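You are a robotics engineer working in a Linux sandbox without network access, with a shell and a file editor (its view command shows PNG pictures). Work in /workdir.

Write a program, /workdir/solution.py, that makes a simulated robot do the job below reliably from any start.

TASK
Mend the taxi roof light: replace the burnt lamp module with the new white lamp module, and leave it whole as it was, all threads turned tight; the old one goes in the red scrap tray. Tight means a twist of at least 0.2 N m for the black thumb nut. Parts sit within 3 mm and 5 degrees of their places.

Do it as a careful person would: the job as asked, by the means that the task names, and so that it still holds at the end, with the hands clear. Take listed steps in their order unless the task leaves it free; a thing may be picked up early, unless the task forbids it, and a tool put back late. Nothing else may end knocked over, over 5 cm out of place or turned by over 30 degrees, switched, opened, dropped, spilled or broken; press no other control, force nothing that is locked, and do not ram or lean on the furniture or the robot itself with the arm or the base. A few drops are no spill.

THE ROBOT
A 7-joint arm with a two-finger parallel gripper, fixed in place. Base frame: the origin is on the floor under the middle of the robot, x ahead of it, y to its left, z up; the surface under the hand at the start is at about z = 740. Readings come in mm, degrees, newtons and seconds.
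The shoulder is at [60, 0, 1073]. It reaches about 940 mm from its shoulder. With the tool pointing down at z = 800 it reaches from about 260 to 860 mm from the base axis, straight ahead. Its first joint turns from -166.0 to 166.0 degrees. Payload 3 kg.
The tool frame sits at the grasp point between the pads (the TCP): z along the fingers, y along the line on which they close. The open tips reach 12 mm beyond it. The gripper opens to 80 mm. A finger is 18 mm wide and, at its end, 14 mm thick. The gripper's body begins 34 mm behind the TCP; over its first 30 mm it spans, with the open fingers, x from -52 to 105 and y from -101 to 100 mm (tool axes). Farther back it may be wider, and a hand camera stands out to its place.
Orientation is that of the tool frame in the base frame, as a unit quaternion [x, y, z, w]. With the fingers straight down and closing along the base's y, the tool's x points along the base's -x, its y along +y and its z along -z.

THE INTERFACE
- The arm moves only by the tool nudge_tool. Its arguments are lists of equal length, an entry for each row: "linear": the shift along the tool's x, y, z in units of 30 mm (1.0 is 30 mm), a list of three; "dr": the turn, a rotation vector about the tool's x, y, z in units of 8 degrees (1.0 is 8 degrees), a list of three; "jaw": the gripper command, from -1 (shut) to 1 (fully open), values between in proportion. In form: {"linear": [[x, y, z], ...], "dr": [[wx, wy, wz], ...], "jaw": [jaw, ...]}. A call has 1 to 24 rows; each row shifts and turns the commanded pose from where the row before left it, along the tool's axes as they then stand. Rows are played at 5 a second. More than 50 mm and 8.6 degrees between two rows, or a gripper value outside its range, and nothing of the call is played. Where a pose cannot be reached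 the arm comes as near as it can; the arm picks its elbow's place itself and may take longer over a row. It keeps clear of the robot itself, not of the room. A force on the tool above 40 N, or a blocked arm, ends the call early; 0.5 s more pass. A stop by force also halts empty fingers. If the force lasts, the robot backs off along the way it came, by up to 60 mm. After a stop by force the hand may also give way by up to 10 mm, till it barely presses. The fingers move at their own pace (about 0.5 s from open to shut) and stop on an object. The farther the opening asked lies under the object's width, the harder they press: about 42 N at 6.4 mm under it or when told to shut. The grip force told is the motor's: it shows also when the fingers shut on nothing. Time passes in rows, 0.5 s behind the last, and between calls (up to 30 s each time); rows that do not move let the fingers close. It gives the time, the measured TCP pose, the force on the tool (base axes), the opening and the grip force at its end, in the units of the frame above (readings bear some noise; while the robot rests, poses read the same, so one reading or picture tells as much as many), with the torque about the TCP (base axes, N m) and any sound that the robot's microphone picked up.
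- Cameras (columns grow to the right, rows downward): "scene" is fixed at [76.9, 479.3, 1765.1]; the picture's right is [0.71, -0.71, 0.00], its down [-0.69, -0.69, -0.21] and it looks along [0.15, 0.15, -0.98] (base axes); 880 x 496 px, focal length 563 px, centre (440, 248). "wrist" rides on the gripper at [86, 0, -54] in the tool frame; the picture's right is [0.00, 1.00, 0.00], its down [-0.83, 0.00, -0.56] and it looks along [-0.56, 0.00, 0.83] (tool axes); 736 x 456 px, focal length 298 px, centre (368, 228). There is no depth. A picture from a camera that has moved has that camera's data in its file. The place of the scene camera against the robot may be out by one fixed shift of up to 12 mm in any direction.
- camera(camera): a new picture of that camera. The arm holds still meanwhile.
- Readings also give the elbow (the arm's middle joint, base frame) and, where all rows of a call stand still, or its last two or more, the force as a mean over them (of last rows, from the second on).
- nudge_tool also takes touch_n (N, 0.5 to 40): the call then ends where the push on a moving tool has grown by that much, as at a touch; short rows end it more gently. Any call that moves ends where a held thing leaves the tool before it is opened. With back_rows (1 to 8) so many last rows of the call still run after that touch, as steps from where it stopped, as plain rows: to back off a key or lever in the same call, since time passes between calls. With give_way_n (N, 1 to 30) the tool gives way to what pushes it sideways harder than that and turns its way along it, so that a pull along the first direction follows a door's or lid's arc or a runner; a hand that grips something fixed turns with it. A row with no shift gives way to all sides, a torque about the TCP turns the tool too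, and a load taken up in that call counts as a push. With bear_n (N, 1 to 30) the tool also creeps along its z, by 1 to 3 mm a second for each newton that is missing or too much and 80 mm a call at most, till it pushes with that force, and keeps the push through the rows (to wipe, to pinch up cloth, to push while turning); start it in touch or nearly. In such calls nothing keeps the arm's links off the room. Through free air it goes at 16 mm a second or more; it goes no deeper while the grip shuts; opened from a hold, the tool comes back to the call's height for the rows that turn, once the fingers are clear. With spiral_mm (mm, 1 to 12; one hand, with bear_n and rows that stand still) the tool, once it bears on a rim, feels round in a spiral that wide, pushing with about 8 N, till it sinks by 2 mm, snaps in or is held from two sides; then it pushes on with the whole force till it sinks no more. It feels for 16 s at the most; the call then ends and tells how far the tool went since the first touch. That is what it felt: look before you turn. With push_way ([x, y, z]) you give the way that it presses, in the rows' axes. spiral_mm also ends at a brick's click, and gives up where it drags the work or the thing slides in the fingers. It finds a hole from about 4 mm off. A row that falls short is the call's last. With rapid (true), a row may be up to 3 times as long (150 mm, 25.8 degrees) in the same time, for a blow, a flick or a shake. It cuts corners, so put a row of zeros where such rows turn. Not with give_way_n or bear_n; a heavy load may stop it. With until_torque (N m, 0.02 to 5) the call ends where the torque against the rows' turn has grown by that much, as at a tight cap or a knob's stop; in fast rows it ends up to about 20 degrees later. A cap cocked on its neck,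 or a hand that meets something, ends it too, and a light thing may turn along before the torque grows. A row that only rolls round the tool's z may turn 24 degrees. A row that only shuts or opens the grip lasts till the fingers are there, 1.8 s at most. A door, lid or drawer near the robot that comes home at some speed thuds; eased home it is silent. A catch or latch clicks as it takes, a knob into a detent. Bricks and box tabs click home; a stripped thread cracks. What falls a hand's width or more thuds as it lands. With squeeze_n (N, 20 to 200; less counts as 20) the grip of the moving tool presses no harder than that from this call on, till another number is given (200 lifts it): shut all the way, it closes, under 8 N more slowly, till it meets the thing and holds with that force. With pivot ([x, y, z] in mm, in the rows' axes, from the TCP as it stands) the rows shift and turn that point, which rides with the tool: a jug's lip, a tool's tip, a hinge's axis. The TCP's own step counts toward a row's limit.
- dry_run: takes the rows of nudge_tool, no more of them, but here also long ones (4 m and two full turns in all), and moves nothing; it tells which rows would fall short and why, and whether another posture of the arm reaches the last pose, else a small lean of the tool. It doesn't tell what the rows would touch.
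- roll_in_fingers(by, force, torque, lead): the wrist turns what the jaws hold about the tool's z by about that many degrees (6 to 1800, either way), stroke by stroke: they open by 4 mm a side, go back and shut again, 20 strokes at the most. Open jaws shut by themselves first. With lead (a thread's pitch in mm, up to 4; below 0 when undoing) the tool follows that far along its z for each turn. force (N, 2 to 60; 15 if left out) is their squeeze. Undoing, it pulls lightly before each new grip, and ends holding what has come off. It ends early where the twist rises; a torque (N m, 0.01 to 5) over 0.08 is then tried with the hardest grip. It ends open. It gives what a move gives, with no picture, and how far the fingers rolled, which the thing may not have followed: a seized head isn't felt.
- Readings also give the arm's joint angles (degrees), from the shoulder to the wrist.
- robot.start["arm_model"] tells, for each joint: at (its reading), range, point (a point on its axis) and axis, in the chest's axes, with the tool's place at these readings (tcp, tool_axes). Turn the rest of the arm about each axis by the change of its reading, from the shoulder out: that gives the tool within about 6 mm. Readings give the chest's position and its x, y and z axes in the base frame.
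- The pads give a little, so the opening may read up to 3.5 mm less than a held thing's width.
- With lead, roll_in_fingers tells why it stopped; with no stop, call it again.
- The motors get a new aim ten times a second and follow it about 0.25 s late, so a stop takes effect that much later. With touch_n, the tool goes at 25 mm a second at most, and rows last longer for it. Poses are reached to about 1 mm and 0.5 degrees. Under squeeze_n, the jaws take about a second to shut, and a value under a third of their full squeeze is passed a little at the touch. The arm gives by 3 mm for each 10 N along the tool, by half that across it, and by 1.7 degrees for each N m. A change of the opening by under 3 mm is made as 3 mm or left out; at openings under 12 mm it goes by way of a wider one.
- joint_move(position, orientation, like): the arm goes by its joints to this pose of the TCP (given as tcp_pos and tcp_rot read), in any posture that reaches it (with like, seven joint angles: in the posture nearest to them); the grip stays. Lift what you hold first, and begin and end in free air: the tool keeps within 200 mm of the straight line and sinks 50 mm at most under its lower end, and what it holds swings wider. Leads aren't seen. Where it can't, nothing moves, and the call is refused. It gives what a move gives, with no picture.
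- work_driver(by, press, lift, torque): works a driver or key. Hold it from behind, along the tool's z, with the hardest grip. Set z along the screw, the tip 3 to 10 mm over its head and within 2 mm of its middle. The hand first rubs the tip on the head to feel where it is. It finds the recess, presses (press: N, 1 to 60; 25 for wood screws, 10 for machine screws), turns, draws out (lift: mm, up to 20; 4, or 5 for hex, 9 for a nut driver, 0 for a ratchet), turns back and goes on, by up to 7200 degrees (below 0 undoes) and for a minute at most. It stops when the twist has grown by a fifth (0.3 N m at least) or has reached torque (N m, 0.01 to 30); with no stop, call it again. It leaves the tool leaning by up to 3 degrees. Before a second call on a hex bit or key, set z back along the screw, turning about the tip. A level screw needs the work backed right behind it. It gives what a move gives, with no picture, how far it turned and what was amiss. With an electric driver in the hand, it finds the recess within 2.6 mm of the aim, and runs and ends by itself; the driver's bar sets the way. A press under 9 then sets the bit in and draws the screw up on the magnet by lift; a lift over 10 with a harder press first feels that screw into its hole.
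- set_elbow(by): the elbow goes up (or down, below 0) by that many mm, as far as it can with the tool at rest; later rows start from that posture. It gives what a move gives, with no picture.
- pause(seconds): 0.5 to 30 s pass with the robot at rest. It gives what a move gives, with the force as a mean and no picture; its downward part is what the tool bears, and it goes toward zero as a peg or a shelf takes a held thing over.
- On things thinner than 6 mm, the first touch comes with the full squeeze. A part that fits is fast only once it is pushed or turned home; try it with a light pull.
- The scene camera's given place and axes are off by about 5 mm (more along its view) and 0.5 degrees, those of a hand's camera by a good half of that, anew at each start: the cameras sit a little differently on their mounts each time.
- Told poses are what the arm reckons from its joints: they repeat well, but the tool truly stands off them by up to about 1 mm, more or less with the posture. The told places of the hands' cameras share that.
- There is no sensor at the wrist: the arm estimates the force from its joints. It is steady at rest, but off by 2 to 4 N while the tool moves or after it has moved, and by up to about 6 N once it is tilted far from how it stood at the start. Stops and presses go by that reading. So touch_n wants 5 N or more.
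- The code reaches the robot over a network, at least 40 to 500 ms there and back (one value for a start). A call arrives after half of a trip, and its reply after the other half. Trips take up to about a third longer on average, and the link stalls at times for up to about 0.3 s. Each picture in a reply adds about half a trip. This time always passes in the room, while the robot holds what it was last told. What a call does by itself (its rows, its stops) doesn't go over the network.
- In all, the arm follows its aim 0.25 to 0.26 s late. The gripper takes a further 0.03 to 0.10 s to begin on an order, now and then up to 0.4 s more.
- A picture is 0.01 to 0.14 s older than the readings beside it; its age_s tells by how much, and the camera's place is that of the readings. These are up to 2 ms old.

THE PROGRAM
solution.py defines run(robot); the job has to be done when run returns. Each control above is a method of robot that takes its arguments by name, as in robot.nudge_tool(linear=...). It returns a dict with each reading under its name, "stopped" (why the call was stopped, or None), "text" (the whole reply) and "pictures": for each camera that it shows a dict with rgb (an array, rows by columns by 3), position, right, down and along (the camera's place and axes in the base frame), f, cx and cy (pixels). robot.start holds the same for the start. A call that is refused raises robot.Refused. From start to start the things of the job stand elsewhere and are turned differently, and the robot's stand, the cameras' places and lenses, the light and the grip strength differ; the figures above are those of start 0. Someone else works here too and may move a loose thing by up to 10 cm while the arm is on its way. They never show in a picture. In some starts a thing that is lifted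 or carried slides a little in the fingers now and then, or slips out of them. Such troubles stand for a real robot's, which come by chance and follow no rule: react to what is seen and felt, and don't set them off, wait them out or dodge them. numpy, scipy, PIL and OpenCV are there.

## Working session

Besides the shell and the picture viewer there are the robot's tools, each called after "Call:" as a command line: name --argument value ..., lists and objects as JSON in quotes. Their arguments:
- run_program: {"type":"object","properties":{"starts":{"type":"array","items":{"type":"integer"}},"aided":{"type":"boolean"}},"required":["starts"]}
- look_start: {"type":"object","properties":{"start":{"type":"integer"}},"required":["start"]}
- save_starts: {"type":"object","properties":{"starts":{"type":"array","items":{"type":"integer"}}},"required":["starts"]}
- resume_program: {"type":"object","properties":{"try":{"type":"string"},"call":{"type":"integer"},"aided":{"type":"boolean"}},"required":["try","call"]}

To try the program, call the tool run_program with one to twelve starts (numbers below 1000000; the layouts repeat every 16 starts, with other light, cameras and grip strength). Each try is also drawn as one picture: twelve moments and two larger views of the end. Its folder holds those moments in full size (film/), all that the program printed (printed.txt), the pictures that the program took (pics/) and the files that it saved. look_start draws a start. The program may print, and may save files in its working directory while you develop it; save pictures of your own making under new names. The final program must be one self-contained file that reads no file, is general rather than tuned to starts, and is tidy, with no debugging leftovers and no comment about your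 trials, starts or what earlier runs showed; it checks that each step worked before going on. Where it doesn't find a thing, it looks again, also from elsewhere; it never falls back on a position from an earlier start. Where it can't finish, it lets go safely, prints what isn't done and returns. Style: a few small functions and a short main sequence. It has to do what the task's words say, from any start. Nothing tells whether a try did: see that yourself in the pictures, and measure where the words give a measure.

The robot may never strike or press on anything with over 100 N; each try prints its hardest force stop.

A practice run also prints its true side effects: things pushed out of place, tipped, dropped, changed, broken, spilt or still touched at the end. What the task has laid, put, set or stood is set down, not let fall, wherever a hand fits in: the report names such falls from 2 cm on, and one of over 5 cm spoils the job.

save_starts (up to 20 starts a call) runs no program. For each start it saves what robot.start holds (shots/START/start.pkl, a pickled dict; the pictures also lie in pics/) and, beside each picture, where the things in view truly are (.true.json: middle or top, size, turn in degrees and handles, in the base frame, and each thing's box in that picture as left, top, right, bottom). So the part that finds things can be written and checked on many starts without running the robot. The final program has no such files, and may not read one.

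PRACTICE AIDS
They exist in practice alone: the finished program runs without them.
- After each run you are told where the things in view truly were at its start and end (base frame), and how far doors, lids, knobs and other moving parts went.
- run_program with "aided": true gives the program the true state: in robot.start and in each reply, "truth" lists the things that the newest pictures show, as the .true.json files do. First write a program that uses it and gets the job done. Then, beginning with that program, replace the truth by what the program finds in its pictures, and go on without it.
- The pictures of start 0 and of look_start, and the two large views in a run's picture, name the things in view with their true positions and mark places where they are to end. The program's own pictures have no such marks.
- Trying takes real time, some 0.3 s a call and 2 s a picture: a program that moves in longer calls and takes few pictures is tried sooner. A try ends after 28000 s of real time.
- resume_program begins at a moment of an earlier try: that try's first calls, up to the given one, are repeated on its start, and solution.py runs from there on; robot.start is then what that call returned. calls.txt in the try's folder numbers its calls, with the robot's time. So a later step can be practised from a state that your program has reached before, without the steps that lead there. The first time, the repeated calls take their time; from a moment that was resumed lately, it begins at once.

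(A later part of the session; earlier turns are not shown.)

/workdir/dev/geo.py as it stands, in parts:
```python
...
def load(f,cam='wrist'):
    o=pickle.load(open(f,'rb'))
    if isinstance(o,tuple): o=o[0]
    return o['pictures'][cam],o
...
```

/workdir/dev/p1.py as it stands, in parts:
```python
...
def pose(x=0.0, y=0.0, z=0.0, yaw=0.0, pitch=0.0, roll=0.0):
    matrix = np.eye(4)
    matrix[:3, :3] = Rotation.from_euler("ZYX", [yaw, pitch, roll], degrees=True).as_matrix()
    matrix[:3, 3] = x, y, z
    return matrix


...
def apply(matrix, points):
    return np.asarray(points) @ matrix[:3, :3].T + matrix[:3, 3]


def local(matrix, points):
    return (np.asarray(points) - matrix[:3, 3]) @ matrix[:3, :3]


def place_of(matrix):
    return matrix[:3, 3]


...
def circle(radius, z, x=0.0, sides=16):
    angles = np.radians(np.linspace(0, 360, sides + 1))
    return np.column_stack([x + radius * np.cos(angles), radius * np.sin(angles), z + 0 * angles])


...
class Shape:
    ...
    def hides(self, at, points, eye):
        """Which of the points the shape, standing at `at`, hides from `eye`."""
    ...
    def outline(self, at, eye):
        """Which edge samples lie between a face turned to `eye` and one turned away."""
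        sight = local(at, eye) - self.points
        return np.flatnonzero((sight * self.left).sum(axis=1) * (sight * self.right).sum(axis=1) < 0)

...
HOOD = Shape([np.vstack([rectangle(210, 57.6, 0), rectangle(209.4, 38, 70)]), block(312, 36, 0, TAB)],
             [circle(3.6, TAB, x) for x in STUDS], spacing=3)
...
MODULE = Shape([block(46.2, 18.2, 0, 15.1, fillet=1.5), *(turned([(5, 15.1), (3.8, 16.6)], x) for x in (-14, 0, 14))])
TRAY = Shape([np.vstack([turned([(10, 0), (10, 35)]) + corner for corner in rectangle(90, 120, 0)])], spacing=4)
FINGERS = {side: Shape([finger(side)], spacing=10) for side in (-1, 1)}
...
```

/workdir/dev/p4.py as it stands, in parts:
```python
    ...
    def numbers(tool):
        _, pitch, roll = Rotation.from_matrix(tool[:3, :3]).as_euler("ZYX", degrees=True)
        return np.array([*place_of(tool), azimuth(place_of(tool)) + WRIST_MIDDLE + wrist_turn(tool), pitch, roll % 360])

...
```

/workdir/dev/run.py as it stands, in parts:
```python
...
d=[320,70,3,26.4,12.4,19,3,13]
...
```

Call:
run_program --starts '[16,17,18,19,20,21,22,23]' --aided true

```text
start 16: the program ran to its end; ended at 22 s after 17 calls; force stops 0; side effects: none; picture: runs/011_start16/film.png
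truly, at the start (base frame, mm): roof light base middle [207.0, 703.0, 756.0], turned -93.0 degrees; yellow taxi hood middle [207.0, 703.0, 789.0], turned -93.0 degrees; white lamp module middle [1.0, 820.0, 747.0], turned -173.0 degrees; black thumb nut middle [214.0, 841.0, 767.0], turned -93.0 degrees; black thumb nut middle [201.0, 565.0, 767.0], turned -93.0 degrees; red scrap tray top [488.0, 562.0, 744.0], turned -37.0 degrees
truly, at the end (base frame, mm): roof light base middle [207.0, 703.0, 756.0], turned -93.0 degrees; yellow taxi hood middle [207.0, 703.0, 789.0], turned -93.0 degrees; white lamp module middle [1.0, 820.0, 747.0], turned -173.0 degrees; black thumb nut middle [214.0, 841.0, 767.0], turned -93.0 degrees; black thumb nut middle [201.0, 565.0, 767.0], turned -93.0 degrees; red scrap tray top [488.0, 562.0, 744.0], turned -37.0 degrees; red scrap tray middle [488.0, 562.0, 757.0], turned -37.0 degrees; red arrow face middle [578.0, 359.0, 758.0], turned 45.0 degrees
75 [(True, np.float64(0.9), 61.7), (True, np.float64(1.1), 0.2), (True, np.float64(0.5), -61.1), (True, np.float64(0.5), -125.6)] 21.4

start 17: the program ran to its end; ended at 22 s after 17 calls; force stops 0; side effects: none; picture: runs/011_start17/film.png
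truly, at the start (base frame, mm): roof light base middle [290.0, 710.0, 756.0], turned -19.0 degrees; yellow taxi hood middle [290.0, 710.0, 789.0], turned -19.0 degrees; white lamp module middle [69.0, 694.0, 747.0], turned 173.0 degrees; black thumb nut middle [159.0, 756.0, 767.0], turned -19.0 degrees; black thumb nut middle [420.0, 664.0, 767.0], turned -19.0 degrees; red scrap tray top [567.0, 582.0, 744.0], turned -72.0 degrees; red arrow face middle [684.0, 323.0, 758.0], turned 45.0 degrees
truly, at the end (base frame, mm): roof light base middle [290.0, 710.0, 756.0], turned -19.0 degrees; yellow taxi hood middle [290.0, 710.0, 789.0], turned -19.0 degrees; white lamp module middle [69.0, 694.0, 747.0], turned 173.0 degrees; black thumb nut middle [159.0, 756.0, 767.0], turned -19.0 degrees; black thumb nut middle [420.0, 664.0, 767.0], turned -19.0 degrees; red scrap tray middle [567.0, 582.0, 757.0], turned -72.0 degrees; roof light leaflet middle [524.0, 946.0, 873.0], turned -51.0 degrees; red arrow face middle [684.0, 323.0, 758.0], turned 45.0 degrees
65 [(True, np.float64(2.5), 69.3), (True, np.float64(0.9), 7.5), (True, np.float64(0.5), -50.4), (True, np.float64(0.6), -115.6)] 21.9

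start 18: the program ran to its end; ended at 24 s after 17 calls; force stops 0; side effects: none; picture: runs/011_start18/film.png
truly, at the start (base frame, mm): roof light base middle [168.0, 688.0, 756.0], turned 9.0 degrees; yellow taxi hood middle [168.0, 688.0, 789.0], turned 9.0 degrees; white lamp module middle [79.0, 823.0, 747.0], turned 55.0 degrees; black thumb nut middle [32.0, 666.0, 767.0], turned 9.0 degrees; black thumb nut middle [304.0, 710.0, 767.0], turned 9.0 degrees; red scrap tray top [455.0, 541.0, 744.0], turned 170.0 degrees; red scrap tray middle [455.0, 541.0, 757.0], turned 170.0 degrees; red arrow face middle [578.0, 288.0, 758.0], turned 45.0 degrees
truly, at the end (base frame, mm): roof light base middle [168.0, 688.0, 756.0], turned 9.0 degrees; yellow taxi hood middle [168.0, 688.0, 789.0], turned 9.0 degrees; black thumb nut middle [32.0, 666.0, 767.0], turned 9.0 degrees; black thumb nut middle [304.0, 710.0, 767.0], turned 9.0 degrees; red scrap tray top [455.0, 541.0, 744.0], turned 170.0 degrees
74 [(True, np.float64(2.7), 72.4), (True, np.float64(1.1), 9.9), (True, np.float64(0.9), -47.1), (True, np.float64(0.8), -111.4)] 23.7

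start 19: the program ran to its end; ended at 23 s after 17 calls; force stops 0; side effects: none; picture: runs/011_start19/film.png
truly, at the start (base frame, mm): roof light base middle [295.0, 689.0, 756.0], turned -93.0 degrees; yellow taxi hood middle [295.0, 689.0, 789.0], turned -93.0 degrees; white lamp module middle [123.0, 806.0, 747.0], turned 110.0 degrees; black thumb nut middle [302.0, 827.0, 767.0], turned -93.0 degrees; black thumb nut middle [289.0, 551.0, 767.0], turned -93.0 degrees; red scrap tray top [441.0, 525.0, 744.0], turned -44.0 degrees
truly, at the end (base frame, mm): roof light base middle [295.0, 689.0, 756.0], turned -93.0 degrees; yellow taxi hood middle [295.0, 689.0, 789.0], turned -93.0 degrees; white lamp module middle [123.0, 806.0, 747.0], turned 110.0 degrees; black thumb nut middle [302.0, 827.0, 767.0], turned -93.0 degrees; black thumb nut middle [289.0, 551.0, 767.0], turned -93.0 degrees; red scrap tray middle [441.0, 525.0, 757.0], turned -44.0 degrees; red arrow face middle [613.0, 323.0, 758.0], turned 45.0 degrees; roof light leaflet middle [552.0, 886.0, 873.0], turned -45.0 degrees
69 [(True, np.float64(1.5), 67.4), (True, np.float64(1.6), 4.1), (True, np.float64(1.1), -54.3), (True, np.float64(0.8), -117.6)] 22.1

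start 20: the program ran to its end; ended at 21 s after 17 calls; force stops 0; side effects: none; picture: runs/011_start20/film.png
truly, at the start (base frame, mm): roof light base middle [269.0, 692.0, 756.0], turned -42.0 degrees; yellow taxi hood middle [269.0, 692.0, 789.0], turned -42.0 degrees; white lamp module middle [202.0, 605.0, 747.0], turned -54.0 degrees; black thumb nut middle [167.0, 784.0, 767.0], turned -42.0 degrees; black thumb nut middle [371.0, 599.0, 767.0], turned -42.0 degrees; red scrap tray top [528.0, 515.0, 744.0], turned -117.0 degrees
truly, at the end (base frame, mm): roof light base middle [269.0, 692.0, 756.0], turned -42.0 degrees; yellow taxi hood middle [269.0, 692.0, 789.0], turned -42.0 degrees; white lamp module middle [202.0, 605.0, 747.0], turned -54.0 degrees; black thumb nut middle [167.0, 784.0, 767.0], turned -42.0 degrees; black thumb nut middle [371.0, 599.0, 767.0], turned -42.0 degrees; red scrap tray middle [528.0, 515.0, 757.0], turned -117.0 degrees; roof light leaflet middle [488.0, 889.0, 873.0], turned -45.0 degrees; red arrow face middle [648.0, 288.0, 758.0], turned 45.0 degrees
63 [(True, np.float64(0.3), 62.5), (True, np.float64(0.8), 2.2), (True, np.float64(0.9), -57.2), (True, np.float64(1.6), -121.0)] 20.7

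start 21: the program ran to its end; ended at 18 s after 17 calls; force stops 0; side effects: none; picture: runs/011_start21/film.png
truly, at the start (base frame, mm): roof light base middle [337.0, 616.0, 756.0], turned -30.0 degrees; yellow taxi hood middle [337.0, 616.0, 789.0], turned -30.0 degrees; white lamp module middle [66.0, 595.0, 747.0], turned -34.0 degrees; black thumb nut middle [218.0, 684.0, 767.0], turned -30.0 degrees; black thumb nut middle [457.0, 548.0, 767.0], turned -30.0 degrees; red scrap tray top [472.0, 330.0, 744.0], turned 63.0 degrees; red scrap tray middle [472.0, 330.0, 757.0], turned 63.0 degrees
truly, at the end (base frame, mm): roof light base middle [337.0, 616.0, 756.0], turned -30.0 degrees; yellow taxi hood middle [337.0, 616.0, 789.0], turned -30.0 degrees; white lamp module middle [66.0, 595.0, 747.0], turned -34.0 degrees; black thumb nut middle [218.0, 684.0, 767.0], turned -30.0 degrees; black thumb nut middle [457.0, 548.0, 767.0], turned -30.0 degrees; red scrap tray top [472.0, 330.0, 744.0], turned 63.0 degrees; roof light leaflet middle [593.0, 674.0, 873.0], turned -48.0 degrees; red scrap tray middle [472.0, 330.0, 757.0], turned 63.0 degrees
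53 [(True, np.float64(1.7), 58.8), (True, np.float64(0.5), -1.1), (True, np.float64(1.4), -61.3), (True, np.float64(0.5), -124.8)] 18.2

start 22: the program ran to its end; ended at 22 s after 17 calls; force stops 0; side effects: none; picture: runs/011_start22/film.png
truly, at the start (base frame, mm): roof light base middle [235.0, 590.0, 756.0], turned 5.0 degrees; yellow taxi hood middle [235.0, 590.0, 789.0], turned 5.0 degrees; white lamp module middle [147.0, 758.0, 747.0], turned -75.0 degrees; black thumb nut middle [97.0, 579.0, 767.0], turned 5.0 degrees; black thumb nut middle [372.0, 601.0, 767.0], turned 5.0 degrees; red scrap tray top [528.0, 387.0, 744.0], turned -15.0 degrees; red arrow face middle [613.0, 182.0, 758.0], turned 45.0 degrees; red scrap tray middle [528.0, 387.0, 757.0], turned -15.0 degrees
truly, at the end (base frame, mm): roof light base middle [235.0, 590.0, 756.0], turned 5.0 degrees; yellow taxi hood middle [235.0, 590.0, 789.0], turned 5.0 degrees; white lamp module middle [147.0, 758.0, 747.0], turned -75.0 degrees; black thumb nut middle [97.0, 579.0, 767.0], turned 5.0 degrees; black thumb nut middle [372.0, 601.0, 767.0], turned 5.0 degrees; red scrap tray top [528.0, 387.0, 744.0], turned -15.0 degrees
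62 [(True, np.float64(2.3), 78.1), (True, np.float64(0.9), 11.3), (True, np.float64(0.6), -42.2), (True, np.float64(0.8), -105.2)] 21.4

start 23: the program ran to its end; ended at 19 s after 17 calls; force stops 0; side effects: none; picture: runs/011_start23/film.png
truly, at the start (base frame, mm): roof light base middle [254.0, 697.0, 756.0], turned -44.0 degrees; yellow taxi hood middle [254.0, 697.0, 789.0], turned -44.0 degrees; white lamp module middle [114.0, 653.0, 747.0], turned -173.0 degrees; black thumb nut middle [155.0, 793.0, 767.0], turned -44.0 degrees; black thumb nut middle [353.0, 602.0, 767.0], turned -44.0 degrees; red scrap tray top [488.0, 580.0, 744.0], turned -35.0 degrees; red arrow face middle [613.0, 323.0, 758.0], turned 45.0 degrees; red scrap tray middle [488.0, 580.0, 757.0], turned -35.0 degrees
truly, at the end (base frame, mm): roof light base middle [254.0, 697.0, 756.0], turned -44.0 degrees; yellow taxi hood middle [254.0, 697.0, 789.0], turned -44.0 degrees; white lamp module middle [114.0, 653.0, 747.0], turned -173.0 degrees; black thumb nut middle [155.0, 793.0, 767.0], turned -44.0 degrees; black thumb nut middle [353.0, 602.0, 767.0], turned -44.0 degrees; red scrap tray middle [488.0, 580.0, 757.0], turned -35.0 degrees; roof light leaflet middle [539.0, 856.0, 873.0], turned -55.0 degrees; red arrow face middle [613.0, 323.0, 758.0], turned 45.0 degrees
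60 [(True, np.float64(1.4), 66.0), (True, np.float64(1.3), 4.7), (True, np.float64(0.8), -53.3), (True, np.float64(1.2), -116.8)] 18.6
```

Call:
run_program --starts '[24,25,26,27,28,29,30,31]' --aided true

```text
start 24: the program ran to its end; ended at 24 s after 17 calls; force stops 0; side effects: none; picture: runs/012_start24/film.png
truly, at the start (base frame, mm): roof light base middle [342.0, 631.0, 756.0], turned -83.0 degrees; yellow taxi hood middle [342.0, 631.0, 789.0], turned -83.0 degrees; white lamp module middle [100.0, 646.0, 747.0], turned -127.0 degrees; black thumb nut middle [327.0, 768.0, 767.0], turned -83.0 degrees; black thumb nut middle [358.0, 494.0, 767.0], turned -83.0 degrees; red scrap tray top [566.0, 496.0, 744.0], turned -36.0 degrees
truly, at the end (base frame, mm): roof light base middle [342.0, 631.0, 756.0], turned -83.0 degrees; yellow taxi hood middle [342.0, 631.0, 789.0], turned -83.0 degrees; white lamp module middle [100.0, 646.0, 747.0], turned -127.0 degrees; black thumb nut middle [327.0, 768.0, 767.0], turned -83.0 degrees; black thumb nut middle [358.0, 494.0, 767.0], turned -83.0 degrees; red scrap tray middle [566.0, 496.0, 757.0], turned -36.0 degrees; roof light leaflet middle [599.0, 781.0, 873.0], turned -49.0 degrees; red arrow face middle [684.0, 253.0, 758.0], turned 45.0 degrees
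59 [(True, np.float64(1.1), 63.9), (True, np.float64(0.5), 1.0), (True, np.float64(1.5), -60.0), (True, np.float64(1.4), -123.6)] 23.3

start 25: the program ran to its end; ended at 20 s after 17 calls; force stops 0; side effects: none; picture: runs/012_start25/film.png
truly, at the start (base frame, mm): roof light base middle [400.0, 602.0, 756.0], turned -91.0 degrees; yellow taxi hood middle [400.0, 602.0, 789.0], turned -91.0 degrees; white lamp module middle [263.0, 811.0, 747.0], turned -75.0 degrees; black thumb nut middle [403.0, 740.0, 767.0], turned -91.0 degrees; black thumb nut middle [397.0, 464.0, 767.0], turned -91.0 degrees; red scrap tray top [510.0, 328.0, 744.0], turned -37.0 degrees; red arrow face middle [719.0, 217.0, 758.0], turned 45.0 degrees; red scrap tray middle [510.0, 328.0, 757.0], turned -37.0 degrees
truly, at the end (base frame, mm): roof light base middle [400.0, 602.0, 756.0], turned -91.0 degrees; yellow taxi hood middle [400.0, 602.0, 789.0], turned -91.0 degrees; white lamp module middle [263.0, 811.0, 747.0], turned -75.0 degrees; black thumb nut middle [403.0, 740.0, 767.0], turned -91.0 degrees; black thumb nut middle [397.0, 464.0, 767.0], turned -91.0 degrees; red scrap tray top [510.0, 328.0, 744.0], turned -37.0 degrees; red scrap tray middle [510.0, 328.0, 757.0], turned -37.0 degrees; roof light leaflet middle [661.0, 745.0, 873.0], turned -46.0 degrees; red arrow face middle [719.0, 217.0, 758.0], turned 45.0 degrees
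57 [(True, np.float64(1.0), 74.9), (True, np.float64(0.3), 7.8), (True, np.float64(0.4), -46.8), (True, np.float64(0.5), -109.6)] 19.4

start 26: the program ran to its end; ended at 25 s after 17 calls; force stops 0; side effects: none; picture: runs/012_start26/film.png
truly, at the start (base frame, mm): roof light base middle [235.0, 703.0, 756.0], turned -50.0 degrees; yellow taxi hood middle [235.0, 703.0, 789.0], turned -50.0 degrees; white lamp module middle [64.0, 659.0, 747.0], turned -114.0 degrees; black thumb nut middle [147.0, 809.0, 767.0], turned -50.0 degrees; black thumb nut middle [324.0, 597.0, 767.0], turned -50.0 degrees; red scrap tray top [521.0, 602.0, 744.0], turned -76.0 degrees; red arrow face middle [613.0, 323.0, 758.0], turned 45.0 degrees
truly, at the end (base frame, mm): roof light base middle [235.0, 703.0, 756.0], turned -50.0 degrees; yellow taxi hood middle [235.0, 703.0, 789.0], turned -50.0 degrees; white lamp module middle [64.0, 659.0, 747.0], turned -114.0 degrees; black thumb nut middle [147.0, 809.0, 767.0], turned -50.0 degrees; black thumb nut middle [324.0, 597.0, 767.0], turned -50.0 degrees; red scrap tray top [521.0, 602.0, 744.0], turned -76.0 degrees; red scrap tray middle [521.0, 602.0, 757.0], turned -76.0 degrees; roof light leaflet middle [586.0, 848.0, 873.0], turned -50.0 degrees; red arrow face middle [613.0, 323.0, 758.0], turned 45.0 degrees
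68 [(True, np.float64(1.4), 72.6), (True, np.float64(1.8), 10.4), (True, np.float64(1.2), -47.3), (True, np.float64(1.2), -111.1)] 24.2

start 27: the program ran to its end; ended at 18 s after 17 calls; force stops 0; side effects: none; picture: runs/012_start27/film.png
truly, at the start (base frame, mm): roof light base middle [104.0, 574.0, 756.0], turned -50.0 degrees; yellow taxi hood middle [104.0, 574.0, 789.0], turned -50.0 degrees; white lamp module middle [242.0, 559.0, 747.0], turned -18.0 degrees; black thumb nut middle [15.0, 679.0, 767.0], turned -50.0 degrees; black thumb nut middle [193.0, 469.0, 767.0], turned -50.0 degrees; red scrap tray top [405.0, 461.0, 744.0], turned 19.0 degrees; red scrap tray middle [405.0, 461.0, 757.0], turned 19.0 degrees
truly, at the end (base frame, mm): roof light base middle [104.0, 574.0, 756.0], turned -50.0 degrees; yellow taxi hood middle [104.0, 574.0, 789.0], turned -50.0 degrees; white lamp module middle [242.0, 559.0, 747.0], turned -18.0 degrees; black thumb nut middle [15.0, 679.0, 767.0], turned -50.0 degrees; black thumb nut middle [193.0, 469.0, 767.0], turned -50.0 degrees; red scrap tray middle [405.0, 461.0, 757.0], turned 19.0 degrees; roof light leaflet middle [462.0, 766.0, 873.0], turned -32.0 degrees
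67 [(True, np.float64(0.8), 65.0), (True, np.float64(0.6), -0.3), (True, np.float64(1.1), -65.5), (True, np.float64(0.6), -132.6)] 18.1

start 28: the program ran to its end; ended at 19 s after 17 calls; force stops 0; side effects: none; picture: runs/012_start28/film.png
truly, at the start (base frame, mm): roof light base middle [223.0, 669.0, 756.0], turned -18.0 degrees; yellow taxi hood middle [223.0, 669.0, 789.0], turned -18.0 degrees; white lamp module middle [63.0, 840.0, 747.0], turned 148.0 degrees; black thumb nut middle [92.0, 712.0, 767.0], turned -18.0 degrees; black thumb nut middle [354.0, 627.0, 767.0], turned -18.0 degrees; red scrap tray top [410.0, 442.0, 744.0], turned -53.0 degrees; red scrap tray middle [410.0, 442.0, 757.0], turned -53.0 degrees; red arrow face middle [613.0, 323.0, 758.0], turned 45.0 degrees
truly, at the end (base frame, mm): roof light base middle [223.0, 669.0, 756.0], turned -18.0 degrees; yellow taxi hood middle [223.0, 669.0, 789.0], turned -18.0 degrees; white lamp module middle [63.0, 840.0, 747.0], turned 148.0 degrees; black thumb nut middle [92.0, 712.0, 767.0], turned -18.0 degrees; black thumb nut middle [354.0, 627.0, 767.0], turned -18.0 degrees; red scrap tray top [410.0, 442.0, 744.0], turned -53.0 degrees; red scrap tray middle [410.0, 442.0, 757.0], turned -53.0 degrees; roof light leaflet middle [457.0, 870.0, 873.0], turned -41.0 degrees; red arrow face middle [613.0, 323.0, 758.0], turned 45.0 degrees
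79 [(True, np.float64(1.2), 62.8), (True, np.float64(1.1), 2.5), (True, np.float64(0.5), -56.7), (True, np.float64(0.6), -120.7)] 18.5

start 29: the program ran to its end; ended at 21 s after 17 calls; force stops 0; side effects: none; picture: runs/012_start29/film.png
truly, at the start (base frame, mm): roof light base middle [294.0, 689.0, 756.0], turned -4.0 degrees; yellow taxi hood middle [294.0, 689.0, 789.0], turned -4.0 degrees; white lamp module middle [181.0, 840.0, 747.0], turned -81.0 degrees; black thumb nut middle [156.0, 699.0, 767.0], turned -4.0 degrees; black thumb nut middle [432.0, 679.0, 767.0], turned -4.0 degrees; red scrap tray top [533.0, 576.0, 744.0], turned 162.0 degrees
truly, at the end (base frame, mm): roof light base middle [294.0, 689.0, 756.0], turned -4.0 degrees; yellow taxi hood middle [294.0, 689.0, 789.0], turned -4.0 degrees; white lamp module middle [181.0, 840.0, 747.0], turned -81.0 degrees; black thumb nut middle [156.0, 699.0, 767.0], turned -4.0 degrees; black thumb nut middle [432.0, 679.0, 767.0], turned -4.0 degrees; red scrap tray top [533.0, 576.0, 744.0], turned 162.0 degrees; red scrap tray middle [533.0, 576.0, 757.0], turned 162.0 degrees
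64 [(True, np.float64(1.3), 63.4), (True, np.float64(0.9), 2.7), (True, np.float64(1.3), -56.9), (True, np.float64(0.5), -121.0)] 20.8

start 30: the program ran to its end; ended at 22 s after 17 calls; force stops 0; side effects: none; picture: runs/012_start30/film.png
truly, at the start (base frame, mm): roof light base middle [327.0, 724.0, 756.0], turned 2.0 degrees; yellow taxi hood middle [327.0, 724.0, 789.0], turned 2.0 degrees; white lamp module middle [214.0, 851.0, 747.0], turned 64.0 degrees; black thumb nut middle [189.0, 720.0, 767.0], turned 2.0 degrees; black thumb nut middle [465.0, 728.0, 767.0], turned 2.0 degrees; red scrap tray top [505.0, 545.0, 744.0], turned -38.0 degrees; red scrap tray middle [505.0, 545.0, 757.0], turned -38.0 degrees
truly, at the end (base frame, mm): roof light base middle [327.0, 724.0, 756.0], turned 2.0 degrees; yellow taxi hood middle [327.0, 724.0, 789.0], turned 2.0 degrees; black thumb nut middle [189.0, 720.0, 767.0], turned 2.0 degrees; black thumb nut middle [465.0, 728.0, 767.0], turned 2.0 degrees; red scrap tray top [505.0, 545.0, 744.0], turned -38.0 degrees; red scrap tray middle [505.0, 545.0, 757.0], turned -38.0 degrees
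64 [(True, np.float64(0.7), 68.6), (True, np.float64(0.5), 6.8), (True, np.float64(1.3), -51.3), (True, np.float64(0.7), -115.6)] 21.5

start 31: the program ran to its end; ended at 20 s after 17 calls; force stops 0; side effects: none; picture: runs/012_start31/film.png
truly, at the start (base frame, mm): roof light base middle [682.0, 231.0, 756.0], turned -94.0 degrees; yellow taxi hood middle [682.0, 231.0, 789.0], turned -94.0 degrees; white lamp module middle [768.0, 206.0, 747.0], turned 73.0 degrees; black thumb nut middle [691.0, 369.0, 767.0], turned -94.0 degrees; black thumb nut middle [673.0, 93.0, 767.0], turned -94.0 degrees; red scrap tray top [685.0, -89.0, 744.0], turned -91.0 degrees
truly, at the end (base frame, mm): roof light base middle [682.0, 231.0, 756.0], turned -94.0 degrees; yellow taxi hood middle [682.0, 231.0, 789.0], turned -94.0 degrees; white lamp module middle [768.0, 206.0, 747.0], turned 73.0 degrees; black thumb nut middle [691.0, 369.0, 767.0], turned -94.0 degrees; black thumb nut middle [673.0, 93.0, 767.0], turned -94.0 degrees; red scrap tray middle [685.0, -89.0, 757.0], turned -91.0 degrees; roof light leaflet middle [977.0, 252.0, 873.0], turned -93.0 degrees; red arrow face middle [712.0, -305.0, 758.0], turned 0.0 degrees
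7 [(True, np.float64(1.5), 54.9), (True, np.float64(1.2), -3.4), (True, np.float64(0.7), -65.3), (True, np.float64(1.6), -130.2)] 19.9
```

```bash
cd /workdir; cat > dev/p3.py <<'E'


# ---------------------------------------------------------------- seeing

def colours_of(image):
    """Masks of the colours that matter, judged against the table's tan to be rid of the colour cast."""
    red, green, blue = image.transpose(2, 0, 1)
    tan = (green > 0.76 * red) & (green < 0.98 * red) & (blue > 0.45 * red) & (green - blue > 0.14 * red) & (red > 70)
    red, green, blue = (image / np.median(image[tan] if tan.any() else image[0], axis=0)).transpose(2, 0, 1)
    return {"table": (abs(green - red) < 0.1 * red) & (blue > 0.78 * green) & (blue < 1.14 * green) & (green > 0.4),
            "white": (blue > 1.14 * green) & (green > 0.9 * red) & (green > 0.8),
            "dark": (blue > 0.95 * green) & (green > 0.78 * red) & (green < 0.55),
            "yellow": (blue < np.where(green > 1.2, 0.9, 0.62) * green) & (green > 0.8 * red) & (green > 0.25),
            "red": (green < 0.68 * red) & (red > 0.3)}


def blobs(mask):
    """The convex outline of each patch of a mask, and the share of it that the patch fills."""
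    closed = cv2.morphologyEx(mask.astype(np.uint8), cv2.MORPH_CLOSE, np.ones((3, 3)))
    for contour in cv2.findContours(closed, cv2.RETR_EXTERNAL, cv2.CHAIN_APPROX_SIMPLE)[0]:
        if cv2.contourArea(contour) > 30:
            hull = cv2.convexHull(contour).astype(np.float32)
            yield hull, cv2.contourArea(contour) / cv2.contourArea(hull)


def overlap(a, b):
    both = cv2.intersectConvexConvex(a, b)[0]
    return both / max(cv2.contourArea(a) + cv2.contourArea(b) - both, 1.0)


class View:
    """A picture with its camera, and the shapes (with their poses) that may hide something in it."""

    def __init__(self, picture, mount, screens):
        self.image = cv2.GaussianBlur(picture["rgb"].astype(np.float32), (0, 0), 0.7) + 1
        self.colours = colours_of(self.image)
        self.told = np.eye(4)
        self.told[:3] = np.column_stack([picture[key] for key in ("right", "down", "along", "position")])
        self.camera = self.told @ mount
        self.focal, self.centre = picture["f"], np.array([picture["cx"], picture["cy"]]) - 0.5
        self.screens = screens

    def project(self, points):
        seen = local(self.camera, points)
        return self.centre + self.focal * seen[..., :2] / np.maximum(seen[..., 2:], 1.0)

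    def at_height(self, pixel, z):
        ray = self.camera[:3, :3] @ [*(pixel - self.centre) / self.focal, 1]
        return place_of(self.camera) + ray * (z - self.camera[2, 3]) / min(ray[2], -0.01)

    def inside(self, pixels, border=4):
        return ((pixels > border) & (pixels < np.array(self.image.shape[1::-1]) - border)).all(axis=-1)

    def sample(self, mask, points):
        pixels = np.moveaxis(self.project(points)[..., ::-1], -1, 0)
        return ndimage.map_coordinates(mask, pixels, order=0)

    def hull(self, shape, at):
        return cv2.convexHull(self.project(apply(at, shape.corners)).astype(np.float32))


def match_edges(view, part, at, search):
    """For each visible outline sample: the point, its normal in the picture, the nearest strong
    picture edge along that normal, and whether there was one."""
    shape, eye = part.shape, place_of(view.camera)
    shown = shape.outline(at, eye)
    shown = shown[view.inside(view.project(apply(at, shape.points[shown])))]
    for screen, screen_at in {**view.screens, part: (shape, at)}.values():
        shown = shown[~screen.hides(screen_at, apply(at, shape.points[shown]), eye)]
    points = shape.points[shown]
    pixels = view.project(apply(at, points))
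    along = view.project(apply(at, points + 0.1 * shape.tangents[shown])) - pixels
    normals = along[:, ::-1] * (1, -1) / (np.linalg.norm(along, axis=1, keepdims=True) + 1e-9)
    steps = np.arange(-search - 1, search + 1.1, 0.5)
    grid = pixels[:, None] + steps[:, None] * normals[:, None]
    profile = np.stack([ndimage.map_coordinates(view.image[..., k], grid.T[::-1], order=1, mode="nearest").T
                        for k in range(3)], axis=-1)
    slope = np.linalg.norm(profile[:, 2:] - profile[:, :-2], axis=-1)
    before, here, after = slope[:, :-2], slope[:, 1:-1], slope[:, 2:]
    peaks = (here >= before) & (here > after) & (here > 4)
    best = (peaks * np.sqrt(here) * np.exp(-(steps[2:-2] / search) ** 2)).argmax(axis=1)
    pick = np.arange(len(points)), best
    offset = steps[2:-2][best] + 0.25 * (after - before)[pick] / np.maximum((2 * here - before - after)[pick], 1e-3)
    return points, normals, pixels + offset[:, None] * normals, peaks[pick]


def fit(part, guess, views, freedom, searches=(8, 5, 3, 2), mount_freedom=None):
    """Refine a pose till the part's outline lies on the pictures' edges.

    `freedom` is the expected error in x, y, z, yaw, pitch and roll; with `mount_freedom` the camera's
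    seat on its mount is fitted too. Returns the pose and the share of the outline that was confirmed."""
    def posed(change):
        if mount_freedom:
            for view in views:
                view.camera = view.told @ pose(*change[6:] * mount_freedom)
        return guess @ pose(*change[:6] * freedom)

    def misses(change):
        at = posed(change)
        return np.concatenate([((view.project(apply(at, points)) - edge) * normals).sum(axis=1)[found]
                               for view, (points, normals, edge, found) in zip(views, matches)])

    change = np.zeros(12 if mount_freedom else 6)
    for search in searches:
        matches = [match_edges(view, part, posed(change), search) for view in views]
        for _ in range(3):
            weights = 1 / np.hypot(1, 4 * misses(change) / search)
            change = least_squares(lambda c: np.concatenate([weights * misses(c), c]), change, method="lm").x
    samples = sum(len(match[0]) for match in matches)
    return posed(change), np.sum(abs(misses(change)) < 1.0) / max(samples, 12)


def sightings(view, part, foot):
    """Poses, with the foot at that height, in which the part would cover a patch of its colour."""
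    for hull, filled in blobs(view.colours[part.colour]):
        def unlike(numbers):
            return 1 - overlap(hull, view.hull(part.shape, pose(*numbers[:2], foot, numbers[2])))

        x, y, _ = view.at_height(np.array(cv2.minAreaRect(hull)[0]), foot + part.shape.middle[2])
        guess = min(([x, y, yaw] for yaw in range(0, part.period, 12)), key=unlike)
        if filled > 0.6 and unlike(guess) < 0.6:
            steps = guess + 5 * np.eye(4, 3)
            best = minimize(unlike, guess, method="Nelder-Mead", options={"initial_simplex": steps, "xatol": 0.3, "fatol": 1})
            if best.fun < 0.4:
                yield pose(*best.x[:2], foot, best.x[2]), best.fun, filled
E
cat > dev/vt.py <<'E'
import sys,pickle,glob,time
np.set_printoptions(precision=2,suppress=True,linewidth=200)
def draw(view,items,size=(480,360),pad=12):
    P=[]
    for part,at in items:
        pts,n,e,f=match_edges(view,part,at,2); px=view.project(apply(at,pts)); P.append((px,f&(np.linalg.norm(px-e,axis=1)<1)))
    allp=np.vstack([p[0] for p in P])
    if len(allp)==0: allp=np.array([[0,0],[736,456]])
    lo=allp.min(0)-pad; hi=allp.max(0)+pad; s=min(size[0]/(hi-lo)[0],size[1]/(hi-lo)[1]); o=np.array(size)/2-s*(lo+hi)/2
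    im=cv2.warpAffine(view.image[:,:,::-1].clip(0,255).astype(np.uint8),np.array([[s,0,o[0]],[0,s,o[1]]]),size,flags=cv2.INTER_CUBIC)
    for px,ok in P:
        for p,k in zip(px*s+o,ok): cv2.circle(im,(int(p[0]*8),int(p[1]*8)),8,(0,255,0) if k else (255,0,255),-1,cv2.LINE_AA,3)
    return im
def sheet(ims,cols,f='/workdir/dev/m.png'):
    ims=list(ims)
    while len(ims)%cols: ims.append(ims[0]*0)
    cv2.imwrite(f,np.vstack([np.hstack(ims[k:k+cols]) for k in range(0,len(ims),cols)]))
def six(T): return np.r_[T[:3,3],Rotation.from_matrix(T[:3,:3]).as_euler('ZYX',degrees=True)]
def data(s):
    D=pickle.load(open(glob.glob(f'/workdir/runs/01[12]_start{s}/D.pkl')[0],'rb'))
    return D,{t['name']:t for d in D for t in d['truth'] if 'centre' in t}
E
cat > dev/t2.py <<'E'
class P:
    def __init__(s,n,sh,c,p,f): s.name,s.shape,s.colour,s.period,s.foot=n,sh,c,p,f
parts=[P('yellow taxi hood',HOOD,'yellow',180,754),P('red scrap tray',TRAY,'red',180,740),P('white lamp module',MODULE,'white',180,740)]
ims=[];t0=time.time()
for s in range(16,32):
    D,T=data(s); line=f'{s} '
    V=[View(d['pic'],np.eye(4),{k:(f,d['tool']@pose(y=k*(d['width']/2-2))) for k,f in FINGERS.items()}) for d in D if d['tag']=='o']
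    ims.append(cv2.resize(V[4].image[:,:,::-1].astype(np.uint8),(460,285)))
    for p in parts:
        for v in V[0::2]+V[1::2]:
            g='-'
            for at,u,fl in sightings(v,p,p.foot):
                at,q=fit(p,at,[v],(10,10,0,10,0,0),(4,3,2)); e=np.linalg.norm(at[:2,3]-T[p.name]['centre'][:2])
                if e<30: g=f'{100-100*u:.0f}/{100*q:.0f}/{e:.0f}'
                else: line+=f'[X{100-100*u:.0f}/{100*q:.0f}/{100*fl:.0f}] '
            line+=g+' '
        line+='| '
    print(line)
print(time.time()-t0); sheet(ims,4)
E
cat dev/p1.py dev/p3.py dev/vt.py dev/t2.py > dev/run.py; time python3 dev/run.py
```

```text
16 97/79/4 97/86/3 95/90/1 75/63/18 75/64/18 74/63/18 | 95/49/6 - 95/47/6 95/53/8 95/52/8 [X60/26/72] 95/54/8 | [X65/49/88] [X64/47/91] [X62/44/93] [X63/40/92] [X67/40/90] - 91/88/1 94/94/5 93/85/10 93/85/10 92/85/10 | 
17 [X74/46/89] - 97/72/10 97/83/3 83/67/11 83/65/13 83/68/12 | 94/54/4 - [X62/12/76] 96/94/7 95/62/6 95/58/6 95/62/6 | [X68/60/86] [X64/64/89] [X69/63/89] [X69/53/89] [X64/55/92] [X69/51/91] [X78/29/82] - 89/93/5 92/93/4 [X67/13/87] 87/78/3 87/81/3 [X61/46/96] [X67/26/74] 87/79/3 | 
18 [X76/32/93] - 98/87/6 97/83/5 83/63/20 83/62/21 83/65/21 | 96/57/7 - [X62/40/93] 95/64/8 [X66/38/93] 94/56/3 [X71/25/77] 94/56/3 [X71/24/77] 94/57/3 | [X67/50/91] [X64/34/94] [X63/47/96] - 74/79/7 61/31/19 87/81/5 86/81/5 86/81/5 | 
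19 97/91/6 98/84/3 98/95/4 87/79/3 87/72/6 88/71/6 | 96/66/6 - [X65/19/77] 96/53/4 97/84/5 97/84/5 97/81/5 | [X63/54/86] [X67/55/88] [X63/50/91] [X62/47/92] [X64/45/91] [X72/78/95] - 89/90/3 [X64/78/91] [X63/9/69] 95/75/7 95/85/3 [X63/21/68] 96/84/3 95/86/3 | 
20 - 98/81/6 98/80/4 96/87/6 96/87/6 96/87/6 | 96/72/7 [X83/99/89] [X65/93/86] - [X61/22/73] 94/54/9 [X65/22/74] 95/54/7 95/54/7 95/53/7 | [X65/61/84] [X64/62/88] [X64/53/92] [X62/51/91] [X63/54/93] - 81/99/6 89/98/4 95/85/6 95/85/6 [X67/12/85] 95/84/6 | 
21 - 97/77/1 98/81/2 93/83/3 93/83/3 92/83/3 | 96/56/3 [X67/66/85] [X64/46/61] - [X69/35/84] 96/56/3 [X69/27/75] 95/64/4 95/66/4 74/50/7 | [X60/78/76] [X61/44/94] [X63/50/96] - 92/98/2 94/94/2 [X71/58/93] 96/91/1 [X74/48/91] 96/92/1 95/91/1 | 
22 - 97/77/1 96/82/3 84/67/14 85/74/5 84/69/14 | 94/56/2 [X67/71/69] [X63/54/97] - [X62/36/81] 93/59/2 [X81/43/84] 96/70/7 96/67/7 [X60/11/71] 96/69/7 | [X74/57/94] [X60/47/91] [X67/56/91] [X62/39/91] [X62/45/94] [X66/41/91] - 70/40/11 - 88/100/5 88/100/5 [X75/15/71] [X65/0/66] 88/98/5 | 
23 - 98/76/4 97/81/3 95/89/4 95/89/4 95/89/4 | 95/56/7 [X62/41/97] 95/58/8 95/56/10 92/51/5 92/52/5 [X62/35/72] 92/51/5 | [X61/56/90] [X63/49/91] [X62/51/94] - [X69/48/83] [X68/63/76] 92/89/4 91/93/4 [X71/68/93] 88/97/4 [X69/20/91] [X69/14/65] [X70/64/92] 89/97/4 [X70/64/92] 88/97/4 | 
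24 86/95/4 98/79/1 98/92/2 84/92/7 84/92/7 84/91/7 | 96/53/8 [X64/57/97] - [X63/16/73] 93/55/5 93/53/9 93/54/9 93/54/9 | [X64/49/62] [X63/62/86] [X63/53/89] [X64/48/91] [X68/57/93] [X61/50/96] - 88/96/1 92/96/4 [X70/49/98] [X69/52/95] [X70/60/96] 89/96/8 [X73/22/66] [X70/50/97] [X68/54/97] [X69/56/96] 91/98/8 [X70/46/97] [X68/53/95] [X69/55/97] 90/96/8 | 
25 98/94/5 98/79/2 98/87/3 86/81/7 86/81/7 86/93/2 | 97/59/7 [X71/67/78] [X63/0/94] [X63/51/97] - [X71/24/75] 95/57/5 96/70/3 97/57/2 97/65/2 | [X67/54/72] [X68/63/90] [X61/57/90] [X62/57/91] - 81/89/2 [X72/76/84] - [X77/39/93] 91/97/3 [X76/40/94] 91/97/3 [X77/38/91] 91/97/3 | 
26 [X66/35/89] - 97/73/4 97/84/4 78/92/15 78/92/15 78/91/15 | 93/61/3 [X61/0/62] - [X65/15/76] 93/61/4 95/47/13 95/46/13 94/44/13 | [X63/52/89] [X71/65/93] - 92/85/3 94/98/3 91/90/16 91/90/16 91/90/16 | 
27 - 98/80/5 98/92/5 77/71/15 76/70/14 77/70/14 | 95/53/7 - 95/41/6 [X73/33/92] 95/63/9 95/69/9 [X69/40/97] 94/61/9 | [X63/49/92] [X67/63/91] [X63/42/97] [X63/50/94] [X65/42/94] 94/97/6 [X65/0/80] 84/68/4 92/97/5 91/77/9 91/80/9 [X66/20/78] 90/79/9 | 
28 98/68/6 88/57/29 97/73/4 97/78/5 97/85/5 97/85/5 | 97/69/1 [X65/63/96] - [X65/48/94] 97/78/2 [X61/29/71] [X76/58/79] 93/50/3 [X61/23/71] [X66/60/93] 93/46/2 [X61/31/71] 93/48/2 | [X66/50/90] [X63/42/93] [X65/47/92] - 77/77/6 66/36/16 [X69/37/64] 64/86/4 64/88/4 - | 
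29 [X76/41/92] - 98/82/3 97/79/2 79/95/7 79/69/3 79/69/3 | 96/68/7 [X63/0/60] - [X60/23/75] 94/56/5 [X64/25/73] 95/56/8 [X64/28/72] 95/54/8 [X64/26/72] 95/56/9 | [X63/73/75] [X66/69/64] [X60/53/88] [X61/56/92] [X64/55/93] [X63/55/89] [X64/49/93] - [X78/56/62] [X62/58/77] 69/39/16 - 89/93/8 [X69/16/78] [X72/2/72] 89/93/8 89/93/8 | 
30 [X80/42/94] - 97/86/1 97/81/1 83/71/20 83/71/20 83/71/21 | 95/57/2 [X63/0/73] - [X63/36/73] 96/49/2 95/56/14 95/54/15 95/56/14 | [X67/76/82] [X71/73/89] [X69/63/87] [X67/58/92] [X66/59/91] [X68/64/91] - - - 92/87/11 92/85/11 92/84/11 | 
31 - 97/76/2 98/79/1 97/87/2 97/87/2 97/87/2 | 97/51/2 [X73/65/62] [X63/58/97] - 95/46/5 93/56/5 [X86/42/83] 90/53/4 [X83/51/84] 93/54/5 | [X74/74/85] [X75/66/91] [X75/61/91] [X69/62/90] [X75/69/95] - [X62/68/72] [X61/68/88] - - [X60/71/87] 65/76/3 [X69/66/65] [X68/13/65] [X67/17/66] [X65/74/90] [X60/62/88] - [X65/15/63] 65/74/3 | 
13.937325239181519
real	0m14.555s
user	0m14.460s
sys	0m0.194s
```

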